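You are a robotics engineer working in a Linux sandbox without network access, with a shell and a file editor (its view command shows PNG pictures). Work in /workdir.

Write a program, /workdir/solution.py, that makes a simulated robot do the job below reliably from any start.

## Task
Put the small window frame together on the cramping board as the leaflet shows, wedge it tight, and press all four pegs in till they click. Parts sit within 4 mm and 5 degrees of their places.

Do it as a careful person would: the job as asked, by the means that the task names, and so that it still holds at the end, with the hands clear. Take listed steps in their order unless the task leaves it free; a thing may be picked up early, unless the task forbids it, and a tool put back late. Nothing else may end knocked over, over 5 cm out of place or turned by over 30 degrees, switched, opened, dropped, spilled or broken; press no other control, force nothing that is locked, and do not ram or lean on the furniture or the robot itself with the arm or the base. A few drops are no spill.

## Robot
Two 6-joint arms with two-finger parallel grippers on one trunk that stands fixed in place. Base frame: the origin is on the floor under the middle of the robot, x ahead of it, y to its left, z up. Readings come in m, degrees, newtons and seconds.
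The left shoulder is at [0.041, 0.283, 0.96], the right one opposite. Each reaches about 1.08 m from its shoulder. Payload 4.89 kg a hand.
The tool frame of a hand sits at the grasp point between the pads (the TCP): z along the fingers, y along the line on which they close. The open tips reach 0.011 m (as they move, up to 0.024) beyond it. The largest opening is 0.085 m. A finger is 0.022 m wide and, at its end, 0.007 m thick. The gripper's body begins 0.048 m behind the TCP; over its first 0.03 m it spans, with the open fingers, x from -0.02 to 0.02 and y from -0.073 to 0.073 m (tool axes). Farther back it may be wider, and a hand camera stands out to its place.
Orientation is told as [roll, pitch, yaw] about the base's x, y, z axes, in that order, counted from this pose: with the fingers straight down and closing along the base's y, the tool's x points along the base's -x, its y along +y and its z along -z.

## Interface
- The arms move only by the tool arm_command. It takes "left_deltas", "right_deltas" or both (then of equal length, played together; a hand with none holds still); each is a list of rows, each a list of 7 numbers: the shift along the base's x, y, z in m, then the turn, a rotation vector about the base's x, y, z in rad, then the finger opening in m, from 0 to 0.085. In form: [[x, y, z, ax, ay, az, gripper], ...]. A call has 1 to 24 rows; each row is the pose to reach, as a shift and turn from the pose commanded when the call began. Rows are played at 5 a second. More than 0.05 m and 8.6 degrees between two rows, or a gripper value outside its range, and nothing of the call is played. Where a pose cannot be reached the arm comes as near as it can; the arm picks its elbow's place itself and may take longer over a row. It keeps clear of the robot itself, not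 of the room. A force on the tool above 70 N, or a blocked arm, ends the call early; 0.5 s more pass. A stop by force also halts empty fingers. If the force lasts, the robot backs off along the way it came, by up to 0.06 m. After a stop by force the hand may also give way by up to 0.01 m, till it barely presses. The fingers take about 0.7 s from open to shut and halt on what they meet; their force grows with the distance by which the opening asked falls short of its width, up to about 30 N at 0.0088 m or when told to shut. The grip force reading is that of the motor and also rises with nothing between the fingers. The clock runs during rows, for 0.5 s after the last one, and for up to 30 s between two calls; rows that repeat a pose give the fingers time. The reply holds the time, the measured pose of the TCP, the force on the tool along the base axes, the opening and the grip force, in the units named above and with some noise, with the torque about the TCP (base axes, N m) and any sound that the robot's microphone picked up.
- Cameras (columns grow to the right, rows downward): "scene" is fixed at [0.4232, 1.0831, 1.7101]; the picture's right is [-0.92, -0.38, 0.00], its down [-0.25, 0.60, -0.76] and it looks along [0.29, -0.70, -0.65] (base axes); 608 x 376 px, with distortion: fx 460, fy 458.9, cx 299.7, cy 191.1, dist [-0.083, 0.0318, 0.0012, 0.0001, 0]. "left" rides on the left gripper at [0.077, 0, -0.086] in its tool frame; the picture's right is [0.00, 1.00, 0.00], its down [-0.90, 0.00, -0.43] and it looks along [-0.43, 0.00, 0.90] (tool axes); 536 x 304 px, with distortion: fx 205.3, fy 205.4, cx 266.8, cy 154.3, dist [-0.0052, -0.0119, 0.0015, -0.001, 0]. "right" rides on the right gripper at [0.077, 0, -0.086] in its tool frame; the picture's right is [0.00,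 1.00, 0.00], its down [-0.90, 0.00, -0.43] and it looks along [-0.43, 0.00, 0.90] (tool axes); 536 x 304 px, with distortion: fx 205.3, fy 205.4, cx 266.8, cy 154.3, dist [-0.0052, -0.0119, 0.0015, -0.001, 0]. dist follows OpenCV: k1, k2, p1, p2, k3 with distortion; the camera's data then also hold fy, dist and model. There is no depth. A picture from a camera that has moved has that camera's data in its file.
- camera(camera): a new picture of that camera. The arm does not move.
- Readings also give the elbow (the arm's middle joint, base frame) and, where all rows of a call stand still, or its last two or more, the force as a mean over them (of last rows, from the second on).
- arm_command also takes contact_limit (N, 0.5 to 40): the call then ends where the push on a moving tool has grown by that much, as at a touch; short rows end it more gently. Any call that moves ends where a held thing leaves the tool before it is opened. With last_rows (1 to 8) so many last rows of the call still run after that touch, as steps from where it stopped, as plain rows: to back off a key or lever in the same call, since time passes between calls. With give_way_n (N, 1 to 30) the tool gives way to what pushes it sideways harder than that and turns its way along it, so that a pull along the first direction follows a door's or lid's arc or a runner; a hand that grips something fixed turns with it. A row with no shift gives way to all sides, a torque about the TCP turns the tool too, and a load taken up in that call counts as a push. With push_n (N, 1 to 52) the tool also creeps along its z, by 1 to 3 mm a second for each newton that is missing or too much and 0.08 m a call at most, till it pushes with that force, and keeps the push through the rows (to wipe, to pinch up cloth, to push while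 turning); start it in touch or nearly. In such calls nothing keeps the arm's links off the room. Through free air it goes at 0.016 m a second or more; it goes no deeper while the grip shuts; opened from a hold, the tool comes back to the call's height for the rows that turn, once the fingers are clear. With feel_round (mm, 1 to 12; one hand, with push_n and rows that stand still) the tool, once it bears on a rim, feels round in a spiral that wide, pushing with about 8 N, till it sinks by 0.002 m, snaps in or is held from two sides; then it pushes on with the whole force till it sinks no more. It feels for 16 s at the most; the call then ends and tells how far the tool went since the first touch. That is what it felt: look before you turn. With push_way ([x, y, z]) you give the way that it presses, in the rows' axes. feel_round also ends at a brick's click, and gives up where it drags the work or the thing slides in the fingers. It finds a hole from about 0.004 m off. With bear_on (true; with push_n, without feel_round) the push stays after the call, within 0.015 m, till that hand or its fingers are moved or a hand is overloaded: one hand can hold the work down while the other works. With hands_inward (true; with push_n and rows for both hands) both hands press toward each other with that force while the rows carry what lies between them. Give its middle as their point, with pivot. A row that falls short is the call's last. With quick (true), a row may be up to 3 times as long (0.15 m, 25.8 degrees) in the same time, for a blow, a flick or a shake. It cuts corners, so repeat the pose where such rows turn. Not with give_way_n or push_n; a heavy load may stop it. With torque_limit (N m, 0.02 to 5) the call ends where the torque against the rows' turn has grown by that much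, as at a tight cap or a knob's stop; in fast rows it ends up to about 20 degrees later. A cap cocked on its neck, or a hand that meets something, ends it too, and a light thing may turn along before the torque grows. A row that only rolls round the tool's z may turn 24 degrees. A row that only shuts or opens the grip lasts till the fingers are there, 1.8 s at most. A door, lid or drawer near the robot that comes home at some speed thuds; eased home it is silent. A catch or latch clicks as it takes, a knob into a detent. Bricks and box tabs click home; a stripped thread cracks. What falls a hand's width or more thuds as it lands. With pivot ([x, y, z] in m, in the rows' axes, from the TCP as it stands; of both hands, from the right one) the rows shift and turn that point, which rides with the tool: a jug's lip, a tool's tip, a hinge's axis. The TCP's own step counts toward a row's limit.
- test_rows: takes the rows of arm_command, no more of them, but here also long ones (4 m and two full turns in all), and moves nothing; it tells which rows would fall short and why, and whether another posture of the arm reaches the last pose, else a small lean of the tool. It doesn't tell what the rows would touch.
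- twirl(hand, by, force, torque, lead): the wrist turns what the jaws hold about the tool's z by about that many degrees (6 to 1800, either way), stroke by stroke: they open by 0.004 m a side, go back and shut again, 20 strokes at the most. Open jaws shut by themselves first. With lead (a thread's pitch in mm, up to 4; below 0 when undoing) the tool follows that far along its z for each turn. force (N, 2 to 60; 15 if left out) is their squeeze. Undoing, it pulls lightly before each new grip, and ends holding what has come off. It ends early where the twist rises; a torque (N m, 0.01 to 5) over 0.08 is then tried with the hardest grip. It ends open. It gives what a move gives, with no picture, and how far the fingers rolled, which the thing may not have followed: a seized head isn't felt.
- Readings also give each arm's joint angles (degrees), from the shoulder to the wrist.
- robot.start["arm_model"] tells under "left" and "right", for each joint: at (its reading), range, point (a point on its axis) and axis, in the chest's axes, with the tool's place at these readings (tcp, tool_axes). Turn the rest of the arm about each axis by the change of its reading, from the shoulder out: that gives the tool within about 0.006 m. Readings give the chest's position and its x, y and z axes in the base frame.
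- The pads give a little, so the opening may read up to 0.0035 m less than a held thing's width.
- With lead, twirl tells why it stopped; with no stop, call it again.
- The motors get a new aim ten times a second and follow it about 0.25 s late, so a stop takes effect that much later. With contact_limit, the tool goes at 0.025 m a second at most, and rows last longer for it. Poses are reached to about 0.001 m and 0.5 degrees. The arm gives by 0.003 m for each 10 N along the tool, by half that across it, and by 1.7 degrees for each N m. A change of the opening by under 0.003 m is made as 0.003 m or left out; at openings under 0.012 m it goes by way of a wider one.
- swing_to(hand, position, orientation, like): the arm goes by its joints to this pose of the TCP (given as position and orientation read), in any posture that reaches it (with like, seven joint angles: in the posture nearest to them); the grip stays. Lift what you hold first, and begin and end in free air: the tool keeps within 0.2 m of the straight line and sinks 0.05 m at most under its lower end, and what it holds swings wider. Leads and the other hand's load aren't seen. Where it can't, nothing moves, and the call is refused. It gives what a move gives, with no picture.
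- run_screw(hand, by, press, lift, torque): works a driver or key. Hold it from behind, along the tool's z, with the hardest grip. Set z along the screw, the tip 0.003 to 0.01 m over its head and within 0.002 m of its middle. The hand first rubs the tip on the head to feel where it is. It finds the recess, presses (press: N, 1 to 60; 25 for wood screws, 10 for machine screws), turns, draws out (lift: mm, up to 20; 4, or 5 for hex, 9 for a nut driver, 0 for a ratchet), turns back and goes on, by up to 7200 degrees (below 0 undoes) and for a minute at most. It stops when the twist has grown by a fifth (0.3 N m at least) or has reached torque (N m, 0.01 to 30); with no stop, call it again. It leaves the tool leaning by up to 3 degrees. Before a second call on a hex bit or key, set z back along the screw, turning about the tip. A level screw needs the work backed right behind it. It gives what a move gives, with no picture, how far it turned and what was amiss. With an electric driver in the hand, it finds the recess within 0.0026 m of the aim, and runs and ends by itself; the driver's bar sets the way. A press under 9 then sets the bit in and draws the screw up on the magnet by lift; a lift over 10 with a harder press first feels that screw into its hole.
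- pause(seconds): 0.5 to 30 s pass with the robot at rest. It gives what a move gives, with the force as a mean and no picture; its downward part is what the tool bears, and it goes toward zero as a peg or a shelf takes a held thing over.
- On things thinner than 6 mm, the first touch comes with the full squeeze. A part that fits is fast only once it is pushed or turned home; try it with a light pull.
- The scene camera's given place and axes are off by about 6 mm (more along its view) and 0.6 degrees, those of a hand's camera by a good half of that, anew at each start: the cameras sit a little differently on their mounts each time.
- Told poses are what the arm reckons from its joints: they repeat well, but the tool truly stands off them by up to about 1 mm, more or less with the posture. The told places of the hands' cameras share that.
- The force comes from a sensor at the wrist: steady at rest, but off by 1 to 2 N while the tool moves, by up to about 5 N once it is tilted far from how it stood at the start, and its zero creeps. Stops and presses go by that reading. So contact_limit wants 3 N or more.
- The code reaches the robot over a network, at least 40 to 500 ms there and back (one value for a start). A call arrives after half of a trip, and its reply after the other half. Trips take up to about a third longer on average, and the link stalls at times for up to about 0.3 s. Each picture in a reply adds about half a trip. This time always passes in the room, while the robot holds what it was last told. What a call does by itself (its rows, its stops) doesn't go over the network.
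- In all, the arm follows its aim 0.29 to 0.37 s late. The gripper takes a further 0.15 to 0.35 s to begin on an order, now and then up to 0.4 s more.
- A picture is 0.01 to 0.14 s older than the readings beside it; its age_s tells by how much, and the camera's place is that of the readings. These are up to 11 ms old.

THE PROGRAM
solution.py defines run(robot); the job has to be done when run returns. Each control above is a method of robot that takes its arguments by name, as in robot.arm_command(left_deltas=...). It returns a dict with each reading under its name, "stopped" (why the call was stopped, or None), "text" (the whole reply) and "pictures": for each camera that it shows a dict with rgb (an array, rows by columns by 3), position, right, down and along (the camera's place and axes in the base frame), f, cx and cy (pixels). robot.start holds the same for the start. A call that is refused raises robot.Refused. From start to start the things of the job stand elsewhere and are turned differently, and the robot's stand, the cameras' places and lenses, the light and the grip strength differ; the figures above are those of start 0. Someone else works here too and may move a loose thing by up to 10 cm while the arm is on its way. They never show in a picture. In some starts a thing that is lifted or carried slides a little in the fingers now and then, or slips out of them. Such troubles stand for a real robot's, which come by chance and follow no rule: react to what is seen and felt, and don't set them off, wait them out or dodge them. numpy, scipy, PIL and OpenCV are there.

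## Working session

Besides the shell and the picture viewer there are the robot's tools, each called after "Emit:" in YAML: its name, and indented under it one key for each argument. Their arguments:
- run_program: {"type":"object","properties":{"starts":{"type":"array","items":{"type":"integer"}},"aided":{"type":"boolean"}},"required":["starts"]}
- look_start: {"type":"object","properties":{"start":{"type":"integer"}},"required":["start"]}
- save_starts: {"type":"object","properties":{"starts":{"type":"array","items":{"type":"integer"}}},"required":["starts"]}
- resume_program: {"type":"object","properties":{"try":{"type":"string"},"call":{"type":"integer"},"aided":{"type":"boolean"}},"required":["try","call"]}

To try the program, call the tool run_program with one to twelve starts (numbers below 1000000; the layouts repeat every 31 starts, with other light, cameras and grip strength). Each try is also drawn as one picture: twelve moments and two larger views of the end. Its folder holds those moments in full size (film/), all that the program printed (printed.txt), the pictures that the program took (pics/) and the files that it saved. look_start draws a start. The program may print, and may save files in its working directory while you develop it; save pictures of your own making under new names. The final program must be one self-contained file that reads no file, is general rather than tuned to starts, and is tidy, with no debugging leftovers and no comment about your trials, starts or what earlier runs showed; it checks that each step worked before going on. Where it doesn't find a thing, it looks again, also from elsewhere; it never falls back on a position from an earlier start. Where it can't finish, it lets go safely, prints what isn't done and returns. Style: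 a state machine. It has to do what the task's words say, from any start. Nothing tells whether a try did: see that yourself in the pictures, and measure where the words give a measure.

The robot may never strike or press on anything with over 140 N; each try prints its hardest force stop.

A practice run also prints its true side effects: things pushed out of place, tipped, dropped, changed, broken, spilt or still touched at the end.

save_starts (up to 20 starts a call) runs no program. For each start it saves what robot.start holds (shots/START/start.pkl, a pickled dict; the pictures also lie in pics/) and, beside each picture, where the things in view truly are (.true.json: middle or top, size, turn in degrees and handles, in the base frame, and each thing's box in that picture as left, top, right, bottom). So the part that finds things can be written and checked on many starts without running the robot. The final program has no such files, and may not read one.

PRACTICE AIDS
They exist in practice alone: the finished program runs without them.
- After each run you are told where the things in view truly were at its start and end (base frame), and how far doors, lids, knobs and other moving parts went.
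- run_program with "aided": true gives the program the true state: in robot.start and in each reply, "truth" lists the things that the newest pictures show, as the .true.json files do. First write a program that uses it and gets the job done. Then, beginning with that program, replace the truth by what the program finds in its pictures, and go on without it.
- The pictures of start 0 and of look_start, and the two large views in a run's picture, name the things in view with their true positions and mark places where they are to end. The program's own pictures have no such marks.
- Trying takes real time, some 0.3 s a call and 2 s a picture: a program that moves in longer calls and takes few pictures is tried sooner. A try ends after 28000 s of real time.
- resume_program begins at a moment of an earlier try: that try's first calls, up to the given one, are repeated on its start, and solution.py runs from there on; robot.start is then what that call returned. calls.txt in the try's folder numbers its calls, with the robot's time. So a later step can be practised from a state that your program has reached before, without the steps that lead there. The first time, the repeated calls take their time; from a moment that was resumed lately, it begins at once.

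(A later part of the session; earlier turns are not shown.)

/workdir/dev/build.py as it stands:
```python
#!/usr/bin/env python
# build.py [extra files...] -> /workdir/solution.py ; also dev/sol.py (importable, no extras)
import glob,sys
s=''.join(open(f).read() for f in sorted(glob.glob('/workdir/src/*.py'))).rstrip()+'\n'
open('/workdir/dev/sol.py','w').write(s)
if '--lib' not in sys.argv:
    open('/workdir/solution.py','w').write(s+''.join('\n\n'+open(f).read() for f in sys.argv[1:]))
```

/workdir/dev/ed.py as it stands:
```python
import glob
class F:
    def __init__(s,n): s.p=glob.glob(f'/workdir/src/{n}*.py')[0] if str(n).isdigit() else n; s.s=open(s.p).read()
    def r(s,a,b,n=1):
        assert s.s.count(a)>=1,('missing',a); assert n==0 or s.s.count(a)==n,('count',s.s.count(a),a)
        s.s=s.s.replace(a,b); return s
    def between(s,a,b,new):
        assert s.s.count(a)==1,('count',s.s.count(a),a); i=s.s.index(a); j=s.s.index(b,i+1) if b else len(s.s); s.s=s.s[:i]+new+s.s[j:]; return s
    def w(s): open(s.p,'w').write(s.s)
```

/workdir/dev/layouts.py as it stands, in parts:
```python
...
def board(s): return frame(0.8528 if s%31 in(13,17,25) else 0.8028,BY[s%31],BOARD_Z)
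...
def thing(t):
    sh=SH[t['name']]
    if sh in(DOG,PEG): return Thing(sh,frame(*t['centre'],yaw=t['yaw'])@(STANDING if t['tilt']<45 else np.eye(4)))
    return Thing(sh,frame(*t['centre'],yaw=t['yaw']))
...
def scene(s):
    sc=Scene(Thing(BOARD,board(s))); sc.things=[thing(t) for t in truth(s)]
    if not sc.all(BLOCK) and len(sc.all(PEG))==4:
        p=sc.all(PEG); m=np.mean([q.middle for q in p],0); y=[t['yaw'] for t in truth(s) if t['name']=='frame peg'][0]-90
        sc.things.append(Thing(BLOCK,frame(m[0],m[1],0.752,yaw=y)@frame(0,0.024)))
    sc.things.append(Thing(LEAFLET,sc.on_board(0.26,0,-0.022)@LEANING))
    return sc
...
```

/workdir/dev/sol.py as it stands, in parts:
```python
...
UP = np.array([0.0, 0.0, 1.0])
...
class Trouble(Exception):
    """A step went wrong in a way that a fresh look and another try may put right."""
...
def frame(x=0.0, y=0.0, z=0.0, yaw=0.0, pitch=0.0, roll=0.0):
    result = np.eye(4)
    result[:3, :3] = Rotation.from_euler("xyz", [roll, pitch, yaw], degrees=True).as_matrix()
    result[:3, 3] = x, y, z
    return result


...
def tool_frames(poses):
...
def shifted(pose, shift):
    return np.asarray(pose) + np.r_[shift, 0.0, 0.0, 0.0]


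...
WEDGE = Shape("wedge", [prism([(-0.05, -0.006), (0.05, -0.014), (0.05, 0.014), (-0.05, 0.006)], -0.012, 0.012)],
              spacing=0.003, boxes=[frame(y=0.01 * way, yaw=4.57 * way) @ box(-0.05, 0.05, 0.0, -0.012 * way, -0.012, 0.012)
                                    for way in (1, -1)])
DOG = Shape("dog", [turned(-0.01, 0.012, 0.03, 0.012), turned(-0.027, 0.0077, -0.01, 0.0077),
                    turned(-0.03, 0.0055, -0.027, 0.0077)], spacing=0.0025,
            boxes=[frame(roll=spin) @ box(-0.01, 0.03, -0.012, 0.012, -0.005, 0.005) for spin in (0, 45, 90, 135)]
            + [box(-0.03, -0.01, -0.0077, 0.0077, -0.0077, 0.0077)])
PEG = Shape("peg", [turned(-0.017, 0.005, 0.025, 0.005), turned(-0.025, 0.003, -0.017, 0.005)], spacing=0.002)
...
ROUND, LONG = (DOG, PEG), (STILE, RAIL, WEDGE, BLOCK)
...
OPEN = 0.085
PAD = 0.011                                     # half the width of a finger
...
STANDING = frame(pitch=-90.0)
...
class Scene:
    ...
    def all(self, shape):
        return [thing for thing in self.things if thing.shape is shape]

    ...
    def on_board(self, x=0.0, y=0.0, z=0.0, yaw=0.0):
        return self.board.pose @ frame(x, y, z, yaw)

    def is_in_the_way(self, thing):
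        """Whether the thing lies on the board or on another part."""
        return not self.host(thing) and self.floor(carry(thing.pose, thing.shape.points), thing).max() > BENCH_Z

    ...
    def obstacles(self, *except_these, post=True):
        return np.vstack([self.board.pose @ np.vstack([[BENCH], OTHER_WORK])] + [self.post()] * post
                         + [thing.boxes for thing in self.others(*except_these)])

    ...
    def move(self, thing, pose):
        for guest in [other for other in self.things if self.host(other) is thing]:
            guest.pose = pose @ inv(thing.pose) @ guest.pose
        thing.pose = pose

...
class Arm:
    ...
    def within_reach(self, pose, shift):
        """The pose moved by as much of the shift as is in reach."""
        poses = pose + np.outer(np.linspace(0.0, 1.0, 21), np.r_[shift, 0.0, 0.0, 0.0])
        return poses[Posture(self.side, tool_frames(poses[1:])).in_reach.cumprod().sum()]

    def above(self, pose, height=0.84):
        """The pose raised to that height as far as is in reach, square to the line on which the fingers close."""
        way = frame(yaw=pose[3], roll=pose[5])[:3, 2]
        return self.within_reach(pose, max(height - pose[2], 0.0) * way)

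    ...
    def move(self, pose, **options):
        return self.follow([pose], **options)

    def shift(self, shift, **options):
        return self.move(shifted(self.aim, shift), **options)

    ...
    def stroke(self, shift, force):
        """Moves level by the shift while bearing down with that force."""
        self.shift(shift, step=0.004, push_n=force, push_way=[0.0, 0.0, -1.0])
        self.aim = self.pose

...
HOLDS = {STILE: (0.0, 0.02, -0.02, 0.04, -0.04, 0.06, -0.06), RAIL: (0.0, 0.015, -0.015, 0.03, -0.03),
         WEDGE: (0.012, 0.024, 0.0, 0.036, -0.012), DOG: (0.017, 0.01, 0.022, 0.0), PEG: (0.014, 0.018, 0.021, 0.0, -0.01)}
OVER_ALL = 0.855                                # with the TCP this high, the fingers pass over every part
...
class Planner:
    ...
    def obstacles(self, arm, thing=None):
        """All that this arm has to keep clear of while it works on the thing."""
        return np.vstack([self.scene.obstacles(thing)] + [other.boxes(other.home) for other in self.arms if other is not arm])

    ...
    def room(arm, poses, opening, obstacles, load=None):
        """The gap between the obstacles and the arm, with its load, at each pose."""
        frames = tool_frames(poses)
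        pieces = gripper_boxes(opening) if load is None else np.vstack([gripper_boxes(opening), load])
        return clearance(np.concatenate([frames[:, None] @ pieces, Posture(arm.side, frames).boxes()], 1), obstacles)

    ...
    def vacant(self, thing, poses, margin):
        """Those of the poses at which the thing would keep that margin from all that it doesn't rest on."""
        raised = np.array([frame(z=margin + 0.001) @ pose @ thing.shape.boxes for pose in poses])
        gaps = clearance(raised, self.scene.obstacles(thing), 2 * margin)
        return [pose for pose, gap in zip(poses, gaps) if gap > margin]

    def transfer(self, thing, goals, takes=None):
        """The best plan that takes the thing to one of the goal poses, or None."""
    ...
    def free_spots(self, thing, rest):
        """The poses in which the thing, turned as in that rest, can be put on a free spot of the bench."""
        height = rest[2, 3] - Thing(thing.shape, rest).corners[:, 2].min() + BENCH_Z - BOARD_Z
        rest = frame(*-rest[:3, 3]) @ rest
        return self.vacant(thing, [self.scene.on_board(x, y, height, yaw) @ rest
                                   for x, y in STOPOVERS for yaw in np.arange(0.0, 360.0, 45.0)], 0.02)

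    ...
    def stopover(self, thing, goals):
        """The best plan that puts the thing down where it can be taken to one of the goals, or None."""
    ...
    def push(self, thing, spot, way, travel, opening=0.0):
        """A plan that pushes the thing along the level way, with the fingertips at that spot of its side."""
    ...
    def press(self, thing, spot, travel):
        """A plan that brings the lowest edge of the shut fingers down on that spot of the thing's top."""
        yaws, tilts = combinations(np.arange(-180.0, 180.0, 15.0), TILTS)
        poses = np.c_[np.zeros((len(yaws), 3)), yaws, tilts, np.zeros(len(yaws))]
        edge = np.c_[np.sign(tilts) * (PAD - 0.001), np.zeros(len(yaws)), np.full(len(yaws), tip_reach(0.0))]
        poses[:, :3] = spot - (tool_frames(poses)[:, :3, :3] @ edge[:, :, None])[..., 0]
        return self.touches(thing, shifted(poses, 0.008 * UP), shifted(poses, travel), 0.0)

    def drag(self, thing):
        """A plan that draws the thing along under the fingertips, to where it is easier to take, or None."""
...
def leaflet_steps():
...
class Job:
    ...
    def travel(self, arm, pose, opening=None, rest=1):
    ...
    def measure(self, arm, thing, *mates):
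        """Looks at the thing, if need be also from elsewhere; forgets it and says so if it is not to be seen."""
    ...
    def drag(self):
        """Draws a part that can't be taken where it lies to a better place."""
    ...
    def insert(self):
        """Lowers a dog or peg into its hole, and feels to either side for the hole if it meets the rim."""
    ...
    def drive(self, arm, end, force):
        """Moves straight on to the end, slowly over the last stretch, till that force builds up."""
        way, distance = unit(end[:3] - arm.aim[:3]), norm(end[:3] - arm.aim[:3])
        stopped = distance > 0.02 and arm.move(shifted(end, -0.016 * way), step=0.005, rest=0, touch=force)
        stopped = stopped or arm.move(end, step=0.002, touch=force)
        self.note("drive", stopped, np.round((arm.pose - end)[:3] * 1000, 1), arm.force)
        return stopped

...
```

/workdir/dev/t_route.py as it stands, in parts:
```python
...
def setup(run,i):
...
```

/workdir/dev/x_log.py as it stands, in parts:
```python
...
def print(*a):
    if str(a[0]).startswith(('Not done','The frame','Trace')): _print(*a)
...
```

```bash
cd /workdir/dev; export OMP_NUM_THREADS=1; cat > /tmp/e.py <<'E'
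import sys; sys.path.insert(0,'/workdir/dev')
from ed import F
F(20).r("return self.shape not in ROUND and abs(self.pose[2, 1]) > abs(self.pose[2, 2])","return self.shape not in ROUND and abs(self.pose[2, 1]) > 0.7").w()
F(50).r("LEANING = ","ON_BUTT = frame(pitch=90.0)\nLEANING = ").r(
"""        sway = 0.0 if thing.upright else 0.3
""","""        sway = 0.0 if thing.upright else 0.3
        if thing.shape in ROUND and abs(thing.axis[2]) > 0.99:
            thing.pose = frame(*thing.middle, pitch=-90.0 * np.sign(thing.axis[2]))
""").w()
F(70).r("WEDGE: (0.012, 0.024, 0.0, 0.036, -0.012), DOG: (0.017, 0.01, 0.022, 0.0), PEG: (0.014, 0.018, 0.021, 0.0, -0.01)}",
"WEDGE: (0.012, 0.024, 0.0, 0.036, -0.012, -0.03), DOG: (0.017, 0.01, 0.022, 0.0),\n         PEG: (0.014, 0.018, 0.021, 0.0, -0.01)}").between(
"    else:\n        ways = [sign * thing.pose","    if shape in ROUND and abs(thing.axis[2]) < 0.1:","""    else:
        ways = [sign * way for way in thing.pose[:3, 1:3].T for sign in (1.0, -1.0) if abs(way[2]) < 0.7]
    for (rank, along), way in itertools.product(enumerate(HOLDS[shape]), ways):
        sizes = 0.02 + 0.16 * (along + PAD) if shape is WEDGE else across, deep
        is_by_top = abs(way @ thing.pose[:3, 2]) > 0.7
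        rows.append((*thing.middle + along * thing.axis, *way, *sizes[::-1 if is_by_top else 1], 0.3 * rank))
""").between('''        """The best plan that puts the thing down where it can be taken''',"        lying, plans = thing.pose, []",
'''        """The best plan that puts the thing down where it can be taken to one of the goals, or None.

        A wedge that lies on its side is stood on its butt, from where it can be laid flat.
        """
        takes = {arm: self.takes(arm, thing) for arm in self.arms}
        spots = self.free_spots(thing, np.eye(4))
        if thing.shape is DOG and thing.axis[2] > 0.99:
            spots = self.free_spots(thing, STANDING)[::8]
        elif thing.shape is WEDGE and thing.on_side:
            spots, goals = self.free_spots(thing, ON_BUTT), spots
''').r("np.r_[spot[:2], floor + 0.006]","np.r_[spot[:2], floor + min(0.006, 0.3 * (top - floor))]").between(
"    def drag(self, thing):","                if not plan or len(self.vacant",'''    def drag(self, thing):
        """A plan that shifts the thing to where it is easier to take, or None.

        What would roll under the fingertips is pushed; the rest is drawn along under them.
        """
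        lying, floor, plans = thing.pose, self.scene.floor(thing.middle), []
        for way in (self.scene.on_board(yaw=yaw)[:3, 0] for yaw in np.arange(0.0, 360.0, 22.5)):
            behind = -((thing.corners - thing.middle) @ way).min()
            for distance in (0.015, 0.03, 0.06, 0.09):
                swept = [frame(*(share * distance * way)) @ lying for share in (0.25, 0.5, 0.75, 1.0)]
                if thing.shape in ROUND:
                    plan = self.push(thing, thing.middle - behind * way, way, distance + behind / 2)
                else:
                    plan = self.press(thing, thing.middle + thing.shape.size[2] / 2 * UP, distance * way)
''').r("    def route(self, arm, goal):",'''    def lookout(self, plan):
        """A pose short of the plan's start, from which the hand's camera sees what it is going for."""
        arm, axis = plan.arm, tool_frames(plan.start)[:3, 2]
        back = arm.within_reach(plan.start, -axis * max(0.05, (plan.start[2] - OVER_ALL) / axis[2]))
        is_clear = self.room(arm, arm.above(back, OVER_ALL)[None], OPEN, self.obstacles(arm))[0] > 0.015
        return arm.above(back if is_clear else plan.start, OVER_ALL)

    def route(self, arm, goal):''').w()
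F(80).between("            axis = tool_frames(plan.start)[:3, 2]\n","            if not self.measure(plan.arm, thing, *mates):","            self.travel(plan.arm, self.planner.lookout(plan), OPEN, rest=2)\n").r(
"""                thing.pose = seen.pose
        arm.held""","""                thing.pose = seen.pose
        elif abs(thing.axis @ arm.tool[:3, 1]) < 0.5:
            thing.pose = squared(thing.pose, arm.tool)
        arm.held""").r("""        free = [thing for thing in free if scene.is_in_the_way(thing)] or free
""","""        first = [thing for thing in free if scene.is_in_the_way(thing)]
""").r("""        for method in (planner.transfer, planner.stopover):
            plans = {thing: method(thing, goals(thing)) for thing in free}
""","""        for choice, method in itertools.product((first, set(free) - set(first)), (planner.transfer, planner.stopover)):
            plans = {thing: method(thing, goals(thing)) for thing in choice}
""").r("next(thing for thing in free if plans[thing] is plan)","next(thing for thing in choice if plans[thing] is plan)").r(
"itertools.product((first, set(free) - set(first)),","itertools.product((first, others),").r(
"""        first = [thing for thing in free if scene.is_in_the_way(thing)]
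""","""        first = [thing for thing in free if scene.is_in_the_way(thing)]
        others = [thing for thing in free if thing not in first]
""").r('''"""Draws a part that can't be taken where it lies to a better place."""''','''"""Shifts a part that can't be taken where it lies to a better place."""''').r(
"""        if not plan.arm.shift(-0.016 * UP, step=0.002, touch=3.0):
            raise Trouble(f"the {self.part.shape.name} is not under the fingers")
        plan.arm.stroke(np.r_[(plan.end - plan.start)[:2], 0.0], 5.0)
""","""        if self.part.shape in ROUND:
            self.drive(plan.arm, plan.end, 6.0)
        elif plan.arm.shift(-0.016 * UP, step=0.002, touch=3.0):
            plan.arm.stroke(np.r_[(plan.end - plan.start)[:2], 0.0], 5.0)
        else:
            raise Trouble(f"the {self.part.shape.name} is not under the fingers")
""").r("depth = 0.025 if part.shape is PEG else 0.02","depth, force = (0.025, 6.0) if part.shape is PEG else (0.02, 20.0)").r(
"(0.0, 0.003, -0.003) * 2","(0.0, -0.003, 0.003) * 2").r("arm.move(shifted(end, 0.002 * UP), step=0.002, touch=5.0)","arm.move(shifted(end, 0.002 * UP), step=0.002, touch=force)").w()
F(70).r("def likenesses(",'''def squared(pose, tool):
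    """The pose of a round thing once the pads have centred it and turned it square to their closing line."""
    local = inv(tool) @ pose
    turn = frame(local[0, 3], 0.0, local[2, 3])
    turn[:3, :3] = Rotation.align_vectors([local[:3, 0] * [1, 0, 1]], [local[:3, 0]])[0].as_matrix() @ local[:3, :3]
    return tool @ turn


def likenesses(''').w()
E
python /tmp/e.py; cd ..; python dev/build.py --lib; cd dev; cat > /tmp/a.py <<'E'
import sys,re; sys.path.insert(0,'/workdir/dev')
from t_route import *
np.set_printoptions(suppress=True,linewidth=200,precision=3)
def show(p): return p and (p.arm.name,round(float(p.cost),1),p.start,p.end,p.goal[:3,3])
log,v,sc,arms,me,pl=setup('021_start62',69)
w=[d for d in sc.all(WEDGE) if d.on_side][0]; st=leaflet_steps()[7]
goals=pl.vacant(w,[sc.board.pose@l for l in st.lanes],.002)
for k in range(3):
    t=time.time(); p=pl.transfer(w,goals); print('direct',show(p))
    if p: break
    p=pl.stopover(w,goals); print('stop',show(p),round(time.time()-t)); w.pose=p.goal
log,v,sc,arms,me,pl=setup('021_start64',102)
w=[d for d in sc.all(PEG) if not d.upright][0]; t=time.time(); print(w.middle,show(pl.drag(w)),time.time()-t)
log,v,sc,arms,me,pl=setup('021_start72',105)
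for w in [d for d in sc.all(PEG) if not d.upright]: t=time.time(); print(w.middle,show(pl.stopover(w,likenesses(PEG,sc.board.pose@leaflet_steps()[9].place))),show(pl.drag(w)),time.time()-t)
E
python /tmp/a.py 2>&1 | tail -12 | cut -c1-330
```

```text
direct None
stop None 29
Traceback (most recent call last):
  File "/tmp/a.py", line 11, in <module>
    p=pl.stopover(w,goals); print('stop',show(p),round(time.time()-t)); w.pose=p.goal
                                                                               ^^^^^^
AttributeError: 'NoneType' object has no attribute 'goal'
```

```bash
cd /workdir && ls && wc -l src/*.py && cat /tmp/a.py
```

```text
dev
pics
runs
shots
solution.py
src
start0
v
   126 src/10_geometry.py
   153 src/20_shapes.py
    58 src/30_hand.py
   247 src/40_vision.py
   343 src/50_scene.py
   125 src/60_arm.py
   314 src/70_plan.py
   538 src/80_job.py
  1904 total
import sys,re; sys.path.insert(0,'/workdir/dev')
from t_route import *
np.set_printoptions(suppress=True,linewidth=200,precision=3)
def show(p): return p and (p.arm.name,round(float(p.cost),1),p.start,p.end,p.goal[:3,3])
log,v,sc,arms,me,pl=setup('021_start62',69)
w=[d for d in sc.all(WEDGE) if d.on_side][0]; st=leaflet_steps()[7]
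goals=pl.vacant(w,[sc.board.pose@l for l in st.lanes],.002)
for k in range(3):
    t=time.time(); p=pl.transfer(w,goals); print('direct',show(p))
    if p: break
    p=pl.stopover(w,goals); print('stop',show(p),round(time.time()-t)); w.pose=p.goal
log,v,sc,arms,me,pl=setup('021_start64',102)
w=[d for d in sc.all(PEG) if not d.upright][0]; t=time.time(); print(w.middle,show(pl.drag(w)),time.time()-t)
log,v,sc,arms,me,pl=setup('021_start72',105)
for w in [d for d in sc.all(PEG) if not d.upright]: t=time.time(); print(w.middle,show(pl.stopover(w,likenesses(PEG,sc.board.pose@leaflet_steps()[9].place))),show(pl.drag(w)),time.time()-t)
```

```bash
cd /workdir && cat src/70_plan.py
```

```text
# ---------------------------------------------------------------- planning

# Where along its length each part may be taken, the best place first.
HOLDS = {STILE: (0.0, 0.02, -0.02, 0.04, -0.04, 0.06, -0.06), RAIL: (0.0, 0.015, -0.015, 0.03, -0.03),
         WEDGE: (0.012, 0.024, 0.0, 0.036, -0.012, -0.03), DOG: (0.017, 0.01, 0.022, 0.0),
         PEG: (0.014, 0.018, 0.021, 0.0, -0.01)}
OVER_ALL = 0.855                                # with the TCP this high, the fingers pass over every part
TILTS = np.arange(-60.0, 56.0, 5.0)
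# Spots of the bench, in the board's frame, where a part may be put down to be taken anew.
STOPOVERS = [(x, y) for y in (0.27, -0.27, 0.36, -0.36) for x in (-0.1, 0.0)]
PAD_POINT = 0.008                               # the middle of a grip lies this far back from the fingertips


class Plan:
    """A way for one arm to take a thing at one tool pose and to leave it at another."""

    def __init__(self, cost, arm, start, end=None, opening=OPEN, width=None, goal=None):
        self.cost, self.arm, self.start, self.end = cost, arm, start, end
        self.opening, self.width, self.goal = opening, width, goal


def cheapest(plans):
    return min(filter(None, plans), key=lambda plan: plan.cost, default=None)


def holds(thing):
    """Rows of: the point between the pads, the way they close, the thing's width and depth there, and a cost."""
    shape, rows = thing.shape, []
    length, across, deep = shape.size
    if shape in ROUND:
        ways = [frame(yaw=heading(thing.axis) + turn)[:3, 1] for turn in np.arange(0.0, 360.0, 15.0)]
        ways = [way for way in ways if abs(way @ thing.axis) < 0.1]
    else:
        ways = [sign * way for way in thing.pose[:3, 1:3].T for sign in (1.0, -1.0) if abs(way[2]) < 0.7]
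    for (rank, along), way in itertools.product(enumerate(HOLDS[shape]), ways):
        sizes = 0.02 + 0.16 * (along + PAD) if shape is WEDGE else across, deep
        is_by_top = abs(way @ thing.pose[:3, 2]) > 0.7
        rows.append((*thing.middle + along * thing.axis, *way, *sizes[::-1 if is_by_top else 1], 0.3 * rank))
    if shape in ROUND and abs(thing.axis[2]) < 0.1:
        rows += [(*thing.middle + aside * ways[0], *np.cross(way, UP), length, deep, 1.0 + 150.0 * abs(aside))
                 for aside in (0.0, 0.004, -0.004, 0.007, -0.007) for way in ways]
    return np.array(rows)


def grips(thing, floor):
    """Tool poses that take the thing, the width between the pads at each, and how poor a grip it is."""
    rows, rounded = holds(thing), thing.shape in ROUND
    extras = [0.0] if thing.upright else [0.0, 0.004] if rounded else [0.0, 0.005, 0.01, 0.014, 0.017]
    row, tilt, extra = combinations(np.arange(len(rows)), TILTS, extras)
    point, way, (width, deep, cost) = rows[row, :3], rows[row, 3:6], rows[row, 6:].T
    to_tip = PAD_POINT * np.cos(np.radians(tilt))
    to_corner = to_tip + PAD * abs(np.sin(np.radians(tilt)))
    rise = np.maximum(0.0, floor + (0.002 if rounded else 0.005) + to_corner - point[:, 2]) + extra
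    poses = np.c_[point + rise[:, None] * unit(UP - way[:, 2:] * way), wrap(heading(way) - 90.0), tilt,
                  np.degrees(np.arcsin(way[:, 2]))]
    poses[:, :3] -= tool_frames(poses)[:, :3, 2] * (tip_reach(width) - PAD_POINT)[:, None]
    if rounded:
        bite = to_corner - rise
        cost, keep = cost + 100.0 * extra, bite > 0.0025
    else:
        bite = deep / 2 - rise + to_tip
        cost, keep = cost + 3.0 * ramp(bite, 0.018, 0.005) ** 2, bite > 0.0055
    return poses[keep], width[keep], cost[keep]


def squared(pose, tool):
    """The pose of a round thing once the pads have centred it and turned it square to their closing line."""
    local = inv(tool) @ pose
    turn = frame(local[0, 3], 0.0, local[2, 3])
    turn[:3, :3] = Rotation.align_vectors([local[:3, 0] * [1, 0, 1]], [local[:3, 0]])[0].as_matrix() @ local[:3, :3]
    return tool @ turn


def likenesses(shape, pose):
    """The poses in which a thing of that shape fills the same room as in this one."""
    if shape in ROUND:
        return [pose @ frame(roll=spin) for spin in np.arange(0.0, 360.0, 5.0)]
    return [pose @ frame(yaw=yaw) for yaw in ((0.0, 180.0) if shape is RAIL else (0.0,))]


def fingertips(poses, opening, rise=0.0):
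    """The corners of the fingers at each pose, up to that height over their ends."""
    tip = tip_reach(opening)
    pieces = [box(-PAD, PAD, -opening / 2 - thick, opening / 2 + thick, tip - max(rise, back), tip - back)
              for thick, back in ((0.0065, 0.0), (0.0125, 0.007)) if back <= rise]
    frames = tool_frames(poses)
    return np.vstack([carry(piece, CUBE) for piece in pieces]) @ frames[:, :3, :3].transpose(0, 2, 1) + frames[:, None, :3, 3]


class Planner:
    """Chooses grips, pushes, routes and viewpoints that are in reach and touch nothing else."""

    def __init__(self, scene, arms):
        self.scene, self.arms = scene, arms
        self.tried = []

    def obstacles(self, arm, thing=None):
        """All that this arm has to keep clear of while it works on the thing."""
        return np.vstack([self.scene.obstacles(thing)] + [other.boxes(other.home) for other in self.arms if other is not arm])

    def strain(self, arm, poses):
        """How awkward each pose is, or how like one that has failed; infinite if it or the air above is out of reach."""
        posture, above = (Posture(arm.side, tool_frames(poses + [0, 0, rise, 0, 0, 0])) for rise in (0.0, 0.05))
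        cost = (1.5 * ramp(above.stretch, 0.785, 0.811) + (poses[:, 4] / 35.0) ** 2 + 0.4 * ramp(poses[:, 4], 0.0, -30.0)
                + 0.5 * (posture.twist / 168.0) ** 2 + 0.4 * arm.parked)
        for pose in self.tried:
            cost += 1.0 * ((norm(poses[:, :3] - pose[:3], axis=1) < 0.006) & (abs(wrap(poses[:, 3:] - pose[3:])).max(1) < 8.0))
        return np.where(posture.in_reach & above.in_reach, cost, np.inf)

    @staticmethod
    def room(arm, poses, opening, obstacles, load=None):
        """The gap between the obstacles and the arm, with its load, at each pose."""
        frames = tool_frames(poses)
        pieces = gripper_boxes(opening) if load is None else np.vstack([gripper_boxes(opening), load])
        return clearance(np.concatenate([frames[:, None] @ pieces, Posture(arm.side, frames).boxes()], 1), obstacles)

    def crowding(self, arm, poses, openings, thing, poses_of_thing):
        """How close the hand comes to other things, and its body to the thing itself; infinite if it touches."""
        gap, obstacles = np.zeros(len(poses)), self.obstacles(arm, thing)
        relative = inv(poses_of_thing) @ tool_frames(poses)
        for opening in np.unique(openings):
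            same = openings == opening
            gap[same] = np.minimum(self.room(arm, poses[same], opening, obstacles),
                                   clearance(relative[same][:, None] @ gripper_boxes(opening)[4:], thing.shape.boxes))
        return np.where(gap > 0.0012, 3.0 * ramp(gap, 0.006, 0.001) ** 2, np.inf)

    def takes(self, arm, thing):
        """The grips that this arm can make on the thing where it lies: poses, widths, openings and costs."""
        poses, widths, costs = grips(thing, self.scene.floor(thing.middle))
        costs = costs + self.strain(arm, poses)
        index, slack = combinations(np.flatnonzero(np.isfinite(costs)), [0.008, 0.004, 0.002])
        poses, widths, openings = poses[index], widths[index], widths[index] + 2 * slack
        costs = costs[index] + 2.0 * ramp(slack, 0.008, 0.002) ** 2 + self.crowding(arm, poses, openings, thing, thing.pose)
        order = [i for i in np.argsort(costs) if np.isfinite(costs[i])]
        order = np.array(order, int)[np.sort(np.unique(index[order], return_index=True)[1])]
        return poses[order], widths[order], openings[order], costs[order]

    def vacant(self, thing, poses, margin):
        """Those of the poses at which the thing would keep that margin from all that it doesn't rest on."""
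        raised = np.array([frame(z=margin + 0.001) @ pose @ thing.shape.boxes for pose in poses])
        gaps = clearance(raised, self.scene.obstacles(thing), 2 * margin)
        return [pose for pose, gap in zip(poses, gaps) if gap > margin]

    def transfer(self, thing, goals, takes=None):
        """The best plan that takes the thing to one of the goal poses, or None."""
        best = None
        for arm in self.arms if len(goals) else ():
            starts, widths, openings, costs = takes[arm] if takes else self.takes(arm, thing)
            grip, goal = combinations(np.arange(len(starts)), np.arange(len(goals)))
            ends = tool_poses(np.array(goals)[goal] @ inv(thing.pose) @ tool_frames(starts)[grip])
            total = np.where((abs(ends[:, 4]) < 61.0) & (abs(ends[:, 5]) < 3.0), costs[grip] + self.strain(arm, ends), np.inf)
            order = np.argsort(total)[:min(np.isfinite(total).sum(), 3000)]
            for batch in np.split(order, range(100, len(order), 300)) if len(order) else ():
                if best and total[batch[0]] >= best.cost:
                    break
                full = total[batch] + self.crowding(arm, ends[batch], widths[grip[batch]] + 0.006, thing,
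                                                    np.array(goals)[goal[batch]])
                i, cost = batch[full.argmin()], full.min()
                if np.isfinite(cost):
                    best = cheapest([best, Plan(cost, arm, starts[grip[i]], ends[i], openings[grip[i]],
                                                widths[grip[i]], goals[goal[i]])])
        return best

    def free_spots(self, thing, rest):
        """The poses in which the thing, turned as in that rest, can be put on a free spot of the bench."""
        height = rest[2, 3] - Thing(thing.shape, rest).corners[:, 2].min() + BENCH_Z - BOARD_Z
        rest = frame(*-rest[:3, 3]) @ rest
        return self.vacant(thing, [self.scene.on_board(x, y, height, yaw) @ rest
                                   for x, y in STOPOVERS for yaw in np.arange(0.0, 360.0, 45.0)], 0.02)

    def set_down(self, arm):
        """The best plan that puts what the arm holds on a free spot, or None."""
        spots = np.reshape(self.free_spots(arm.held, arm.held.pose), (-1, 4, 4))
        ends = tool_poses(spots @ inv(arm.grasp))
        costs = self.strain(arm, ends) + self.crowding(arm, ends, np.full(len(ends), arm.width + 0.008), arm.held, spots)
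        return cheapest(Plan(cost, arm, arm.aim, end, goal=spot) for cost, end, spot in zip(costs, ends, spots) if cost < np.inf)

    def stopover(self, thing, goals):
        """The best plan that puts the thing down where it can be taken to one of the goals, or None.

        A wedge that lies on its side is stood on its butt, from where it can be laid flat.
        """
        takes = {arm: self.takes(arm, thing) for arm in self.arms}
        spots = self.free_spots(thing, np.eye(4))
        if thing.shape is DOG and thing.axis[2] > 0.99:
            spots = self.free_spots(thing, STANDING)[::8]
        elif thing.shape is WEDGE and thing.on_side:
            spots, goals = self.free_spots(thing, ON_BUTT), spots
        lying, plans = thing.pose, []
        for spot in spots if any(len(poses) for poses, *_ in takes.values()) else ():
            first = self.transfer(thing, likenesses(thing.shape, spot), takes)
            if first and not any(plan.cost < first.cost + 1.0 for plan in plans):
                thing.pose = spot
                second = self.transfer(thing, goals)
                thing.pose = lying
                if second:
                    first.cost += second.cost
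                    plans.append(first)
        return cheapest(plans)

    def touches(self, thing, starts, ends, opening, costs=0.0):
        """The best of the straight strokes from starts to ends, for whichever arm, or None."""
        plans = []
        for arm in self.arms:
            cost = costs + np.maximum(self.strain(arm, starts), self.strain(arm, ends))
            gap = np.min([self.room(arm, poses, opening, self.obstacles(arm, thing))
                          for poses in (starts, (starts + ends) / 2, ends)], 0)
            gap = np.minimum(gap, clearance(tool_frames(starts)[:, None] @ gripper_boxes(opening), thing.boxes))
            cost = np.where(gap > 0.0012, cost + 3.0 * ramp(gap, 0.005, 0.001) ** 2, np.inf)
            if np.isfinite(cost.min()):
                plans.append(Plan(cost.min(), arm, starts[cost.argmin()], ends[cost.argmin()], opening))
        return cheapest(plans)

    def push(self, thing, spot, way, travel, opening=0.0):
        """A plan that pushes the thing along the level way, with the fingertips at that spot of its side."""
        turns, tilts, asides = combinations([0.0, 180.0] if opening else [0.0, 90.0, 180.0, 270.0], TILTS, [0.0, 0.003, -0.003])
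        poses = np.c_[np.zeros((len(turns), 3)), heading(way) + turns, tilts, np.zeros(len(turns))]
        top, floor, aside = thing.corners[:, 2].max(), self.scene.floor(thing.middle), np.cross(UP, way)
        ends, fingers = fingertips(poses, opening), fingertips(poses, opening, top - floor - 0.008)
        poses[:, :3] = (np.r_[spot[:2], floor + min(0.006, 0.3 * (top - floor))] - np.outer(ends[..., 2].min(1), UP)
                        - np.outer((fingers @ way).max(1), way) + np.outer(asides - (ends @ aside).mean(1), aside))
        return self.touches(thing, shifted(poses, -0.008 * way), shifted(poses, travel * way), opening,
                            100.0 * abs(asides) + 0.3 * (turns % 180 == 0))

    def press(self, thing, spot, travel):
        """A plan that brings the lowest edge of the shut fingers down on that spot of the thing's top."""
        yaws, tilts = combinations(np.arange(-180.0, 180.0, 15.0), TILTS)
        poses = np.c_[np.zeros((len(yaws), 3)), yaws, tilts, np.zeros(len(yaws))]
        edge = np.c_[np.sign(tilts) * (PAD - 0.001), np.zeros(len(yaws)), np.full(len(yaws), tip_reach(0.0))]
        poses[:, :3] = spot - (tool_frames(poses)[:, :3, :3] @ edge[:, :, None])[..., 0]
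        return self.touches(thing, shifted(poses, 0.008 * UP), shifted(poses, travel), 0.0)

    def drag(self, thing):
        """A plan that shifts the thing to where it is easier to take, or None.

        What would roll under the fingertips is pushed; the rest is drawn along under them.
        """
        lying, floor, plans = thing.pose, self.scene.floor(thing.middle), []
        for way in (self.scene.on_board(yaw=yaw)[:3, 0] for yaw in np.arange(0.0, 360.0, 22.5)):
            behind = -((thing.corners - thing.middle) @ way).min()
            for distance in (0.015, 0.03, 0.06, 0.09):
                swept = [frame(*(share * distance * way)) @ lying for share in (0.25, 0.5, 0.75, 1.0)]
                if thing.shape in ROUND:
                    plan = self.push(thing, thing.middle - behind * way, way, distance + behind / 2)
                else:
                    plan = self.press(thing, thing.middle + thing.shape.size[2] / 2 * UP, distance * way)
                if not plan or len(self.vacant(thing, swept, 0.0003)) < len(swept) or self.scene.floor(swept[-1][:3, 3]) < floor - 0.003:
                    break
                thing.pose, plan.goal = swept[-1], swept[-1]
                hemmed = 20.0 - 200.0 * clearance(frame(z=0.03) @ thing.boxes, self.scene.obstacles(thing))
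                plan.cost += 20.0 * distance + min(self.takes(arm, thing)[-1].min(initial=hemmed) for arm in self.arms)
                thing.pose = lying
                plans.append(plan)
        return cheapest(plans)

    def lookout(self, plan):
        """A pose short of the plan's start, from which the hand's camera sees what it is going for."""
        arm, axis = plan.arm, tool_frames(plan.start)[:3, 2]
        back = arm.within_reach(plan.start, -axis * max(0.05, (plan.start[2] - OVER_ALL) / axis[2]))
        is_clear = self.room(arm, arm.above(back, OVER_ALL)[None], OPEN, self.obstacles(arm))[0] > 0.015
        return arm.above(back if is_clear else plan.start, OVER_ALL)

    def route(self, arm, goal):
        """The poses of a clear way to the goal."""
        start, goal = arm.aim, arm.unwound(goal)
        middle, dice = (start + goal) / 2, np.random.default_rng(0)
        inward = middle[:3] + 0.12 * unit(np.array([0.55, 0.1 * arm.side, middle[2]]) - middle[:3])
        ways = [[], [np.r_[start[:3], goal[3:]]], [np.r_[goal[:3], start[3:]]], [np.r_[inward, start[3:]], np.r_[inward, goal[3:]]]]
        for first, last in [start, goal] + dice.normal(size=(25, 2, 6)) * [0.06, 0.1, 0.0, 15.0, 0.0, 0.0]:
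            ways += [[first], [last], [first, last]]
        for via, margin in itertools.product(ways, (0.018 if arm.held else 0.012, 0.009)):
            poses = self.raised(arm, path_through([start, *via, goal], 0.015, 6.0), margin)
            if poses is not None:
                return [*poses, goal]
        raise Trouble("there is no clear way for the arm")

    def raised(self, arm, poses, margin):
        """The way raised till it clears all things by that margin, or None. A load is kept low, lest it fall far."""
        low = self.scene.obstacles(arm.held, post=False)
        tall = np.vstack([self.scene.post()] + [other.boxes(other.pose) for other in self.arms if other is not arm])
        load = arm.grasp @ arm.held.shape.boxes if arm.held else None
        opening = max(arm.opening, min(arm.width, OPEN))

        def least_rise(is_enough):
            rise = np.zeros(len(poses))
            for step in 0.16 / 2.0 ** np.arange(7):
                rise += step * ~is_enough(poses + np.outer(rise + step - 0.0025, np.eye(6)[2]))
            return rise

        needed = poses[:, 2] + least_rise(lambda trial: self.room(arm, trial, opening, low, load) > margin)
        apart = abs(np.subtract.outer(*[np.arange(len(poses))] * 2))
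        heights = (needed - 0.008 * np.maximum(apart - 1, 0)).max(1)
        if not arm.held or self.scene.missing():
            spare = least_rise(lambda trial: ~Posture(arm.side, tool_frames(trial)).in_reach) - 0.005
            heights = np.maximum(heights, np.minimum(OVER_ALL + 0.02 * bool(arm.held), poses[:, 2] + spare))
        poses = np.c_[poses[:, :2], heights, poses[:, 3:]]
        if Posture(arm.side, tool_frames(poses[2:])).in_reach.all() and self.room(arm, poses, opening, tall, load).min() > 0.0005:
            return poses

    def viewpoint(self, spot, distance, arms, yaw=None):
        """The arm and the pose from which its camera best sees the spot at about that distance."""
        yaws, tilts, farther = combinations(np.arange(-90.0, 91.0, 15.0), np.arange(-10.0, 41.0, 5.0), [0.0, 0.03, 0.06, 0.12])
        poses = np.c_[np.zeros((len(yaws), 3)), yaws, tilts, np.zeros(len(yaws))]
        sight = LENS + (distance + farther)[:, None] * unit(np.array([-0.25, 0.0, 1.0]))
        poses[:, :3] = spot - (tool_frames(poses)[:, :3, :3] @ sight[:, :, None])[..., 0]
        plans = []
        for arm in arms:
            cost = self.strain(arm, poses) + 20.0 * farther + (0.0 if yaw is None else ((yaws - yaw) / 20.0) ** 2)
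            cost[self.room(arm, poses, OPEN, self.obstacles(arm)) < 0.025] = np.inf
            if np.isfinite(cost.min()):
                plans.append(Plan(cost.min(), arm, poses[cost.argmin()]))
        return cheapest(plans)
```

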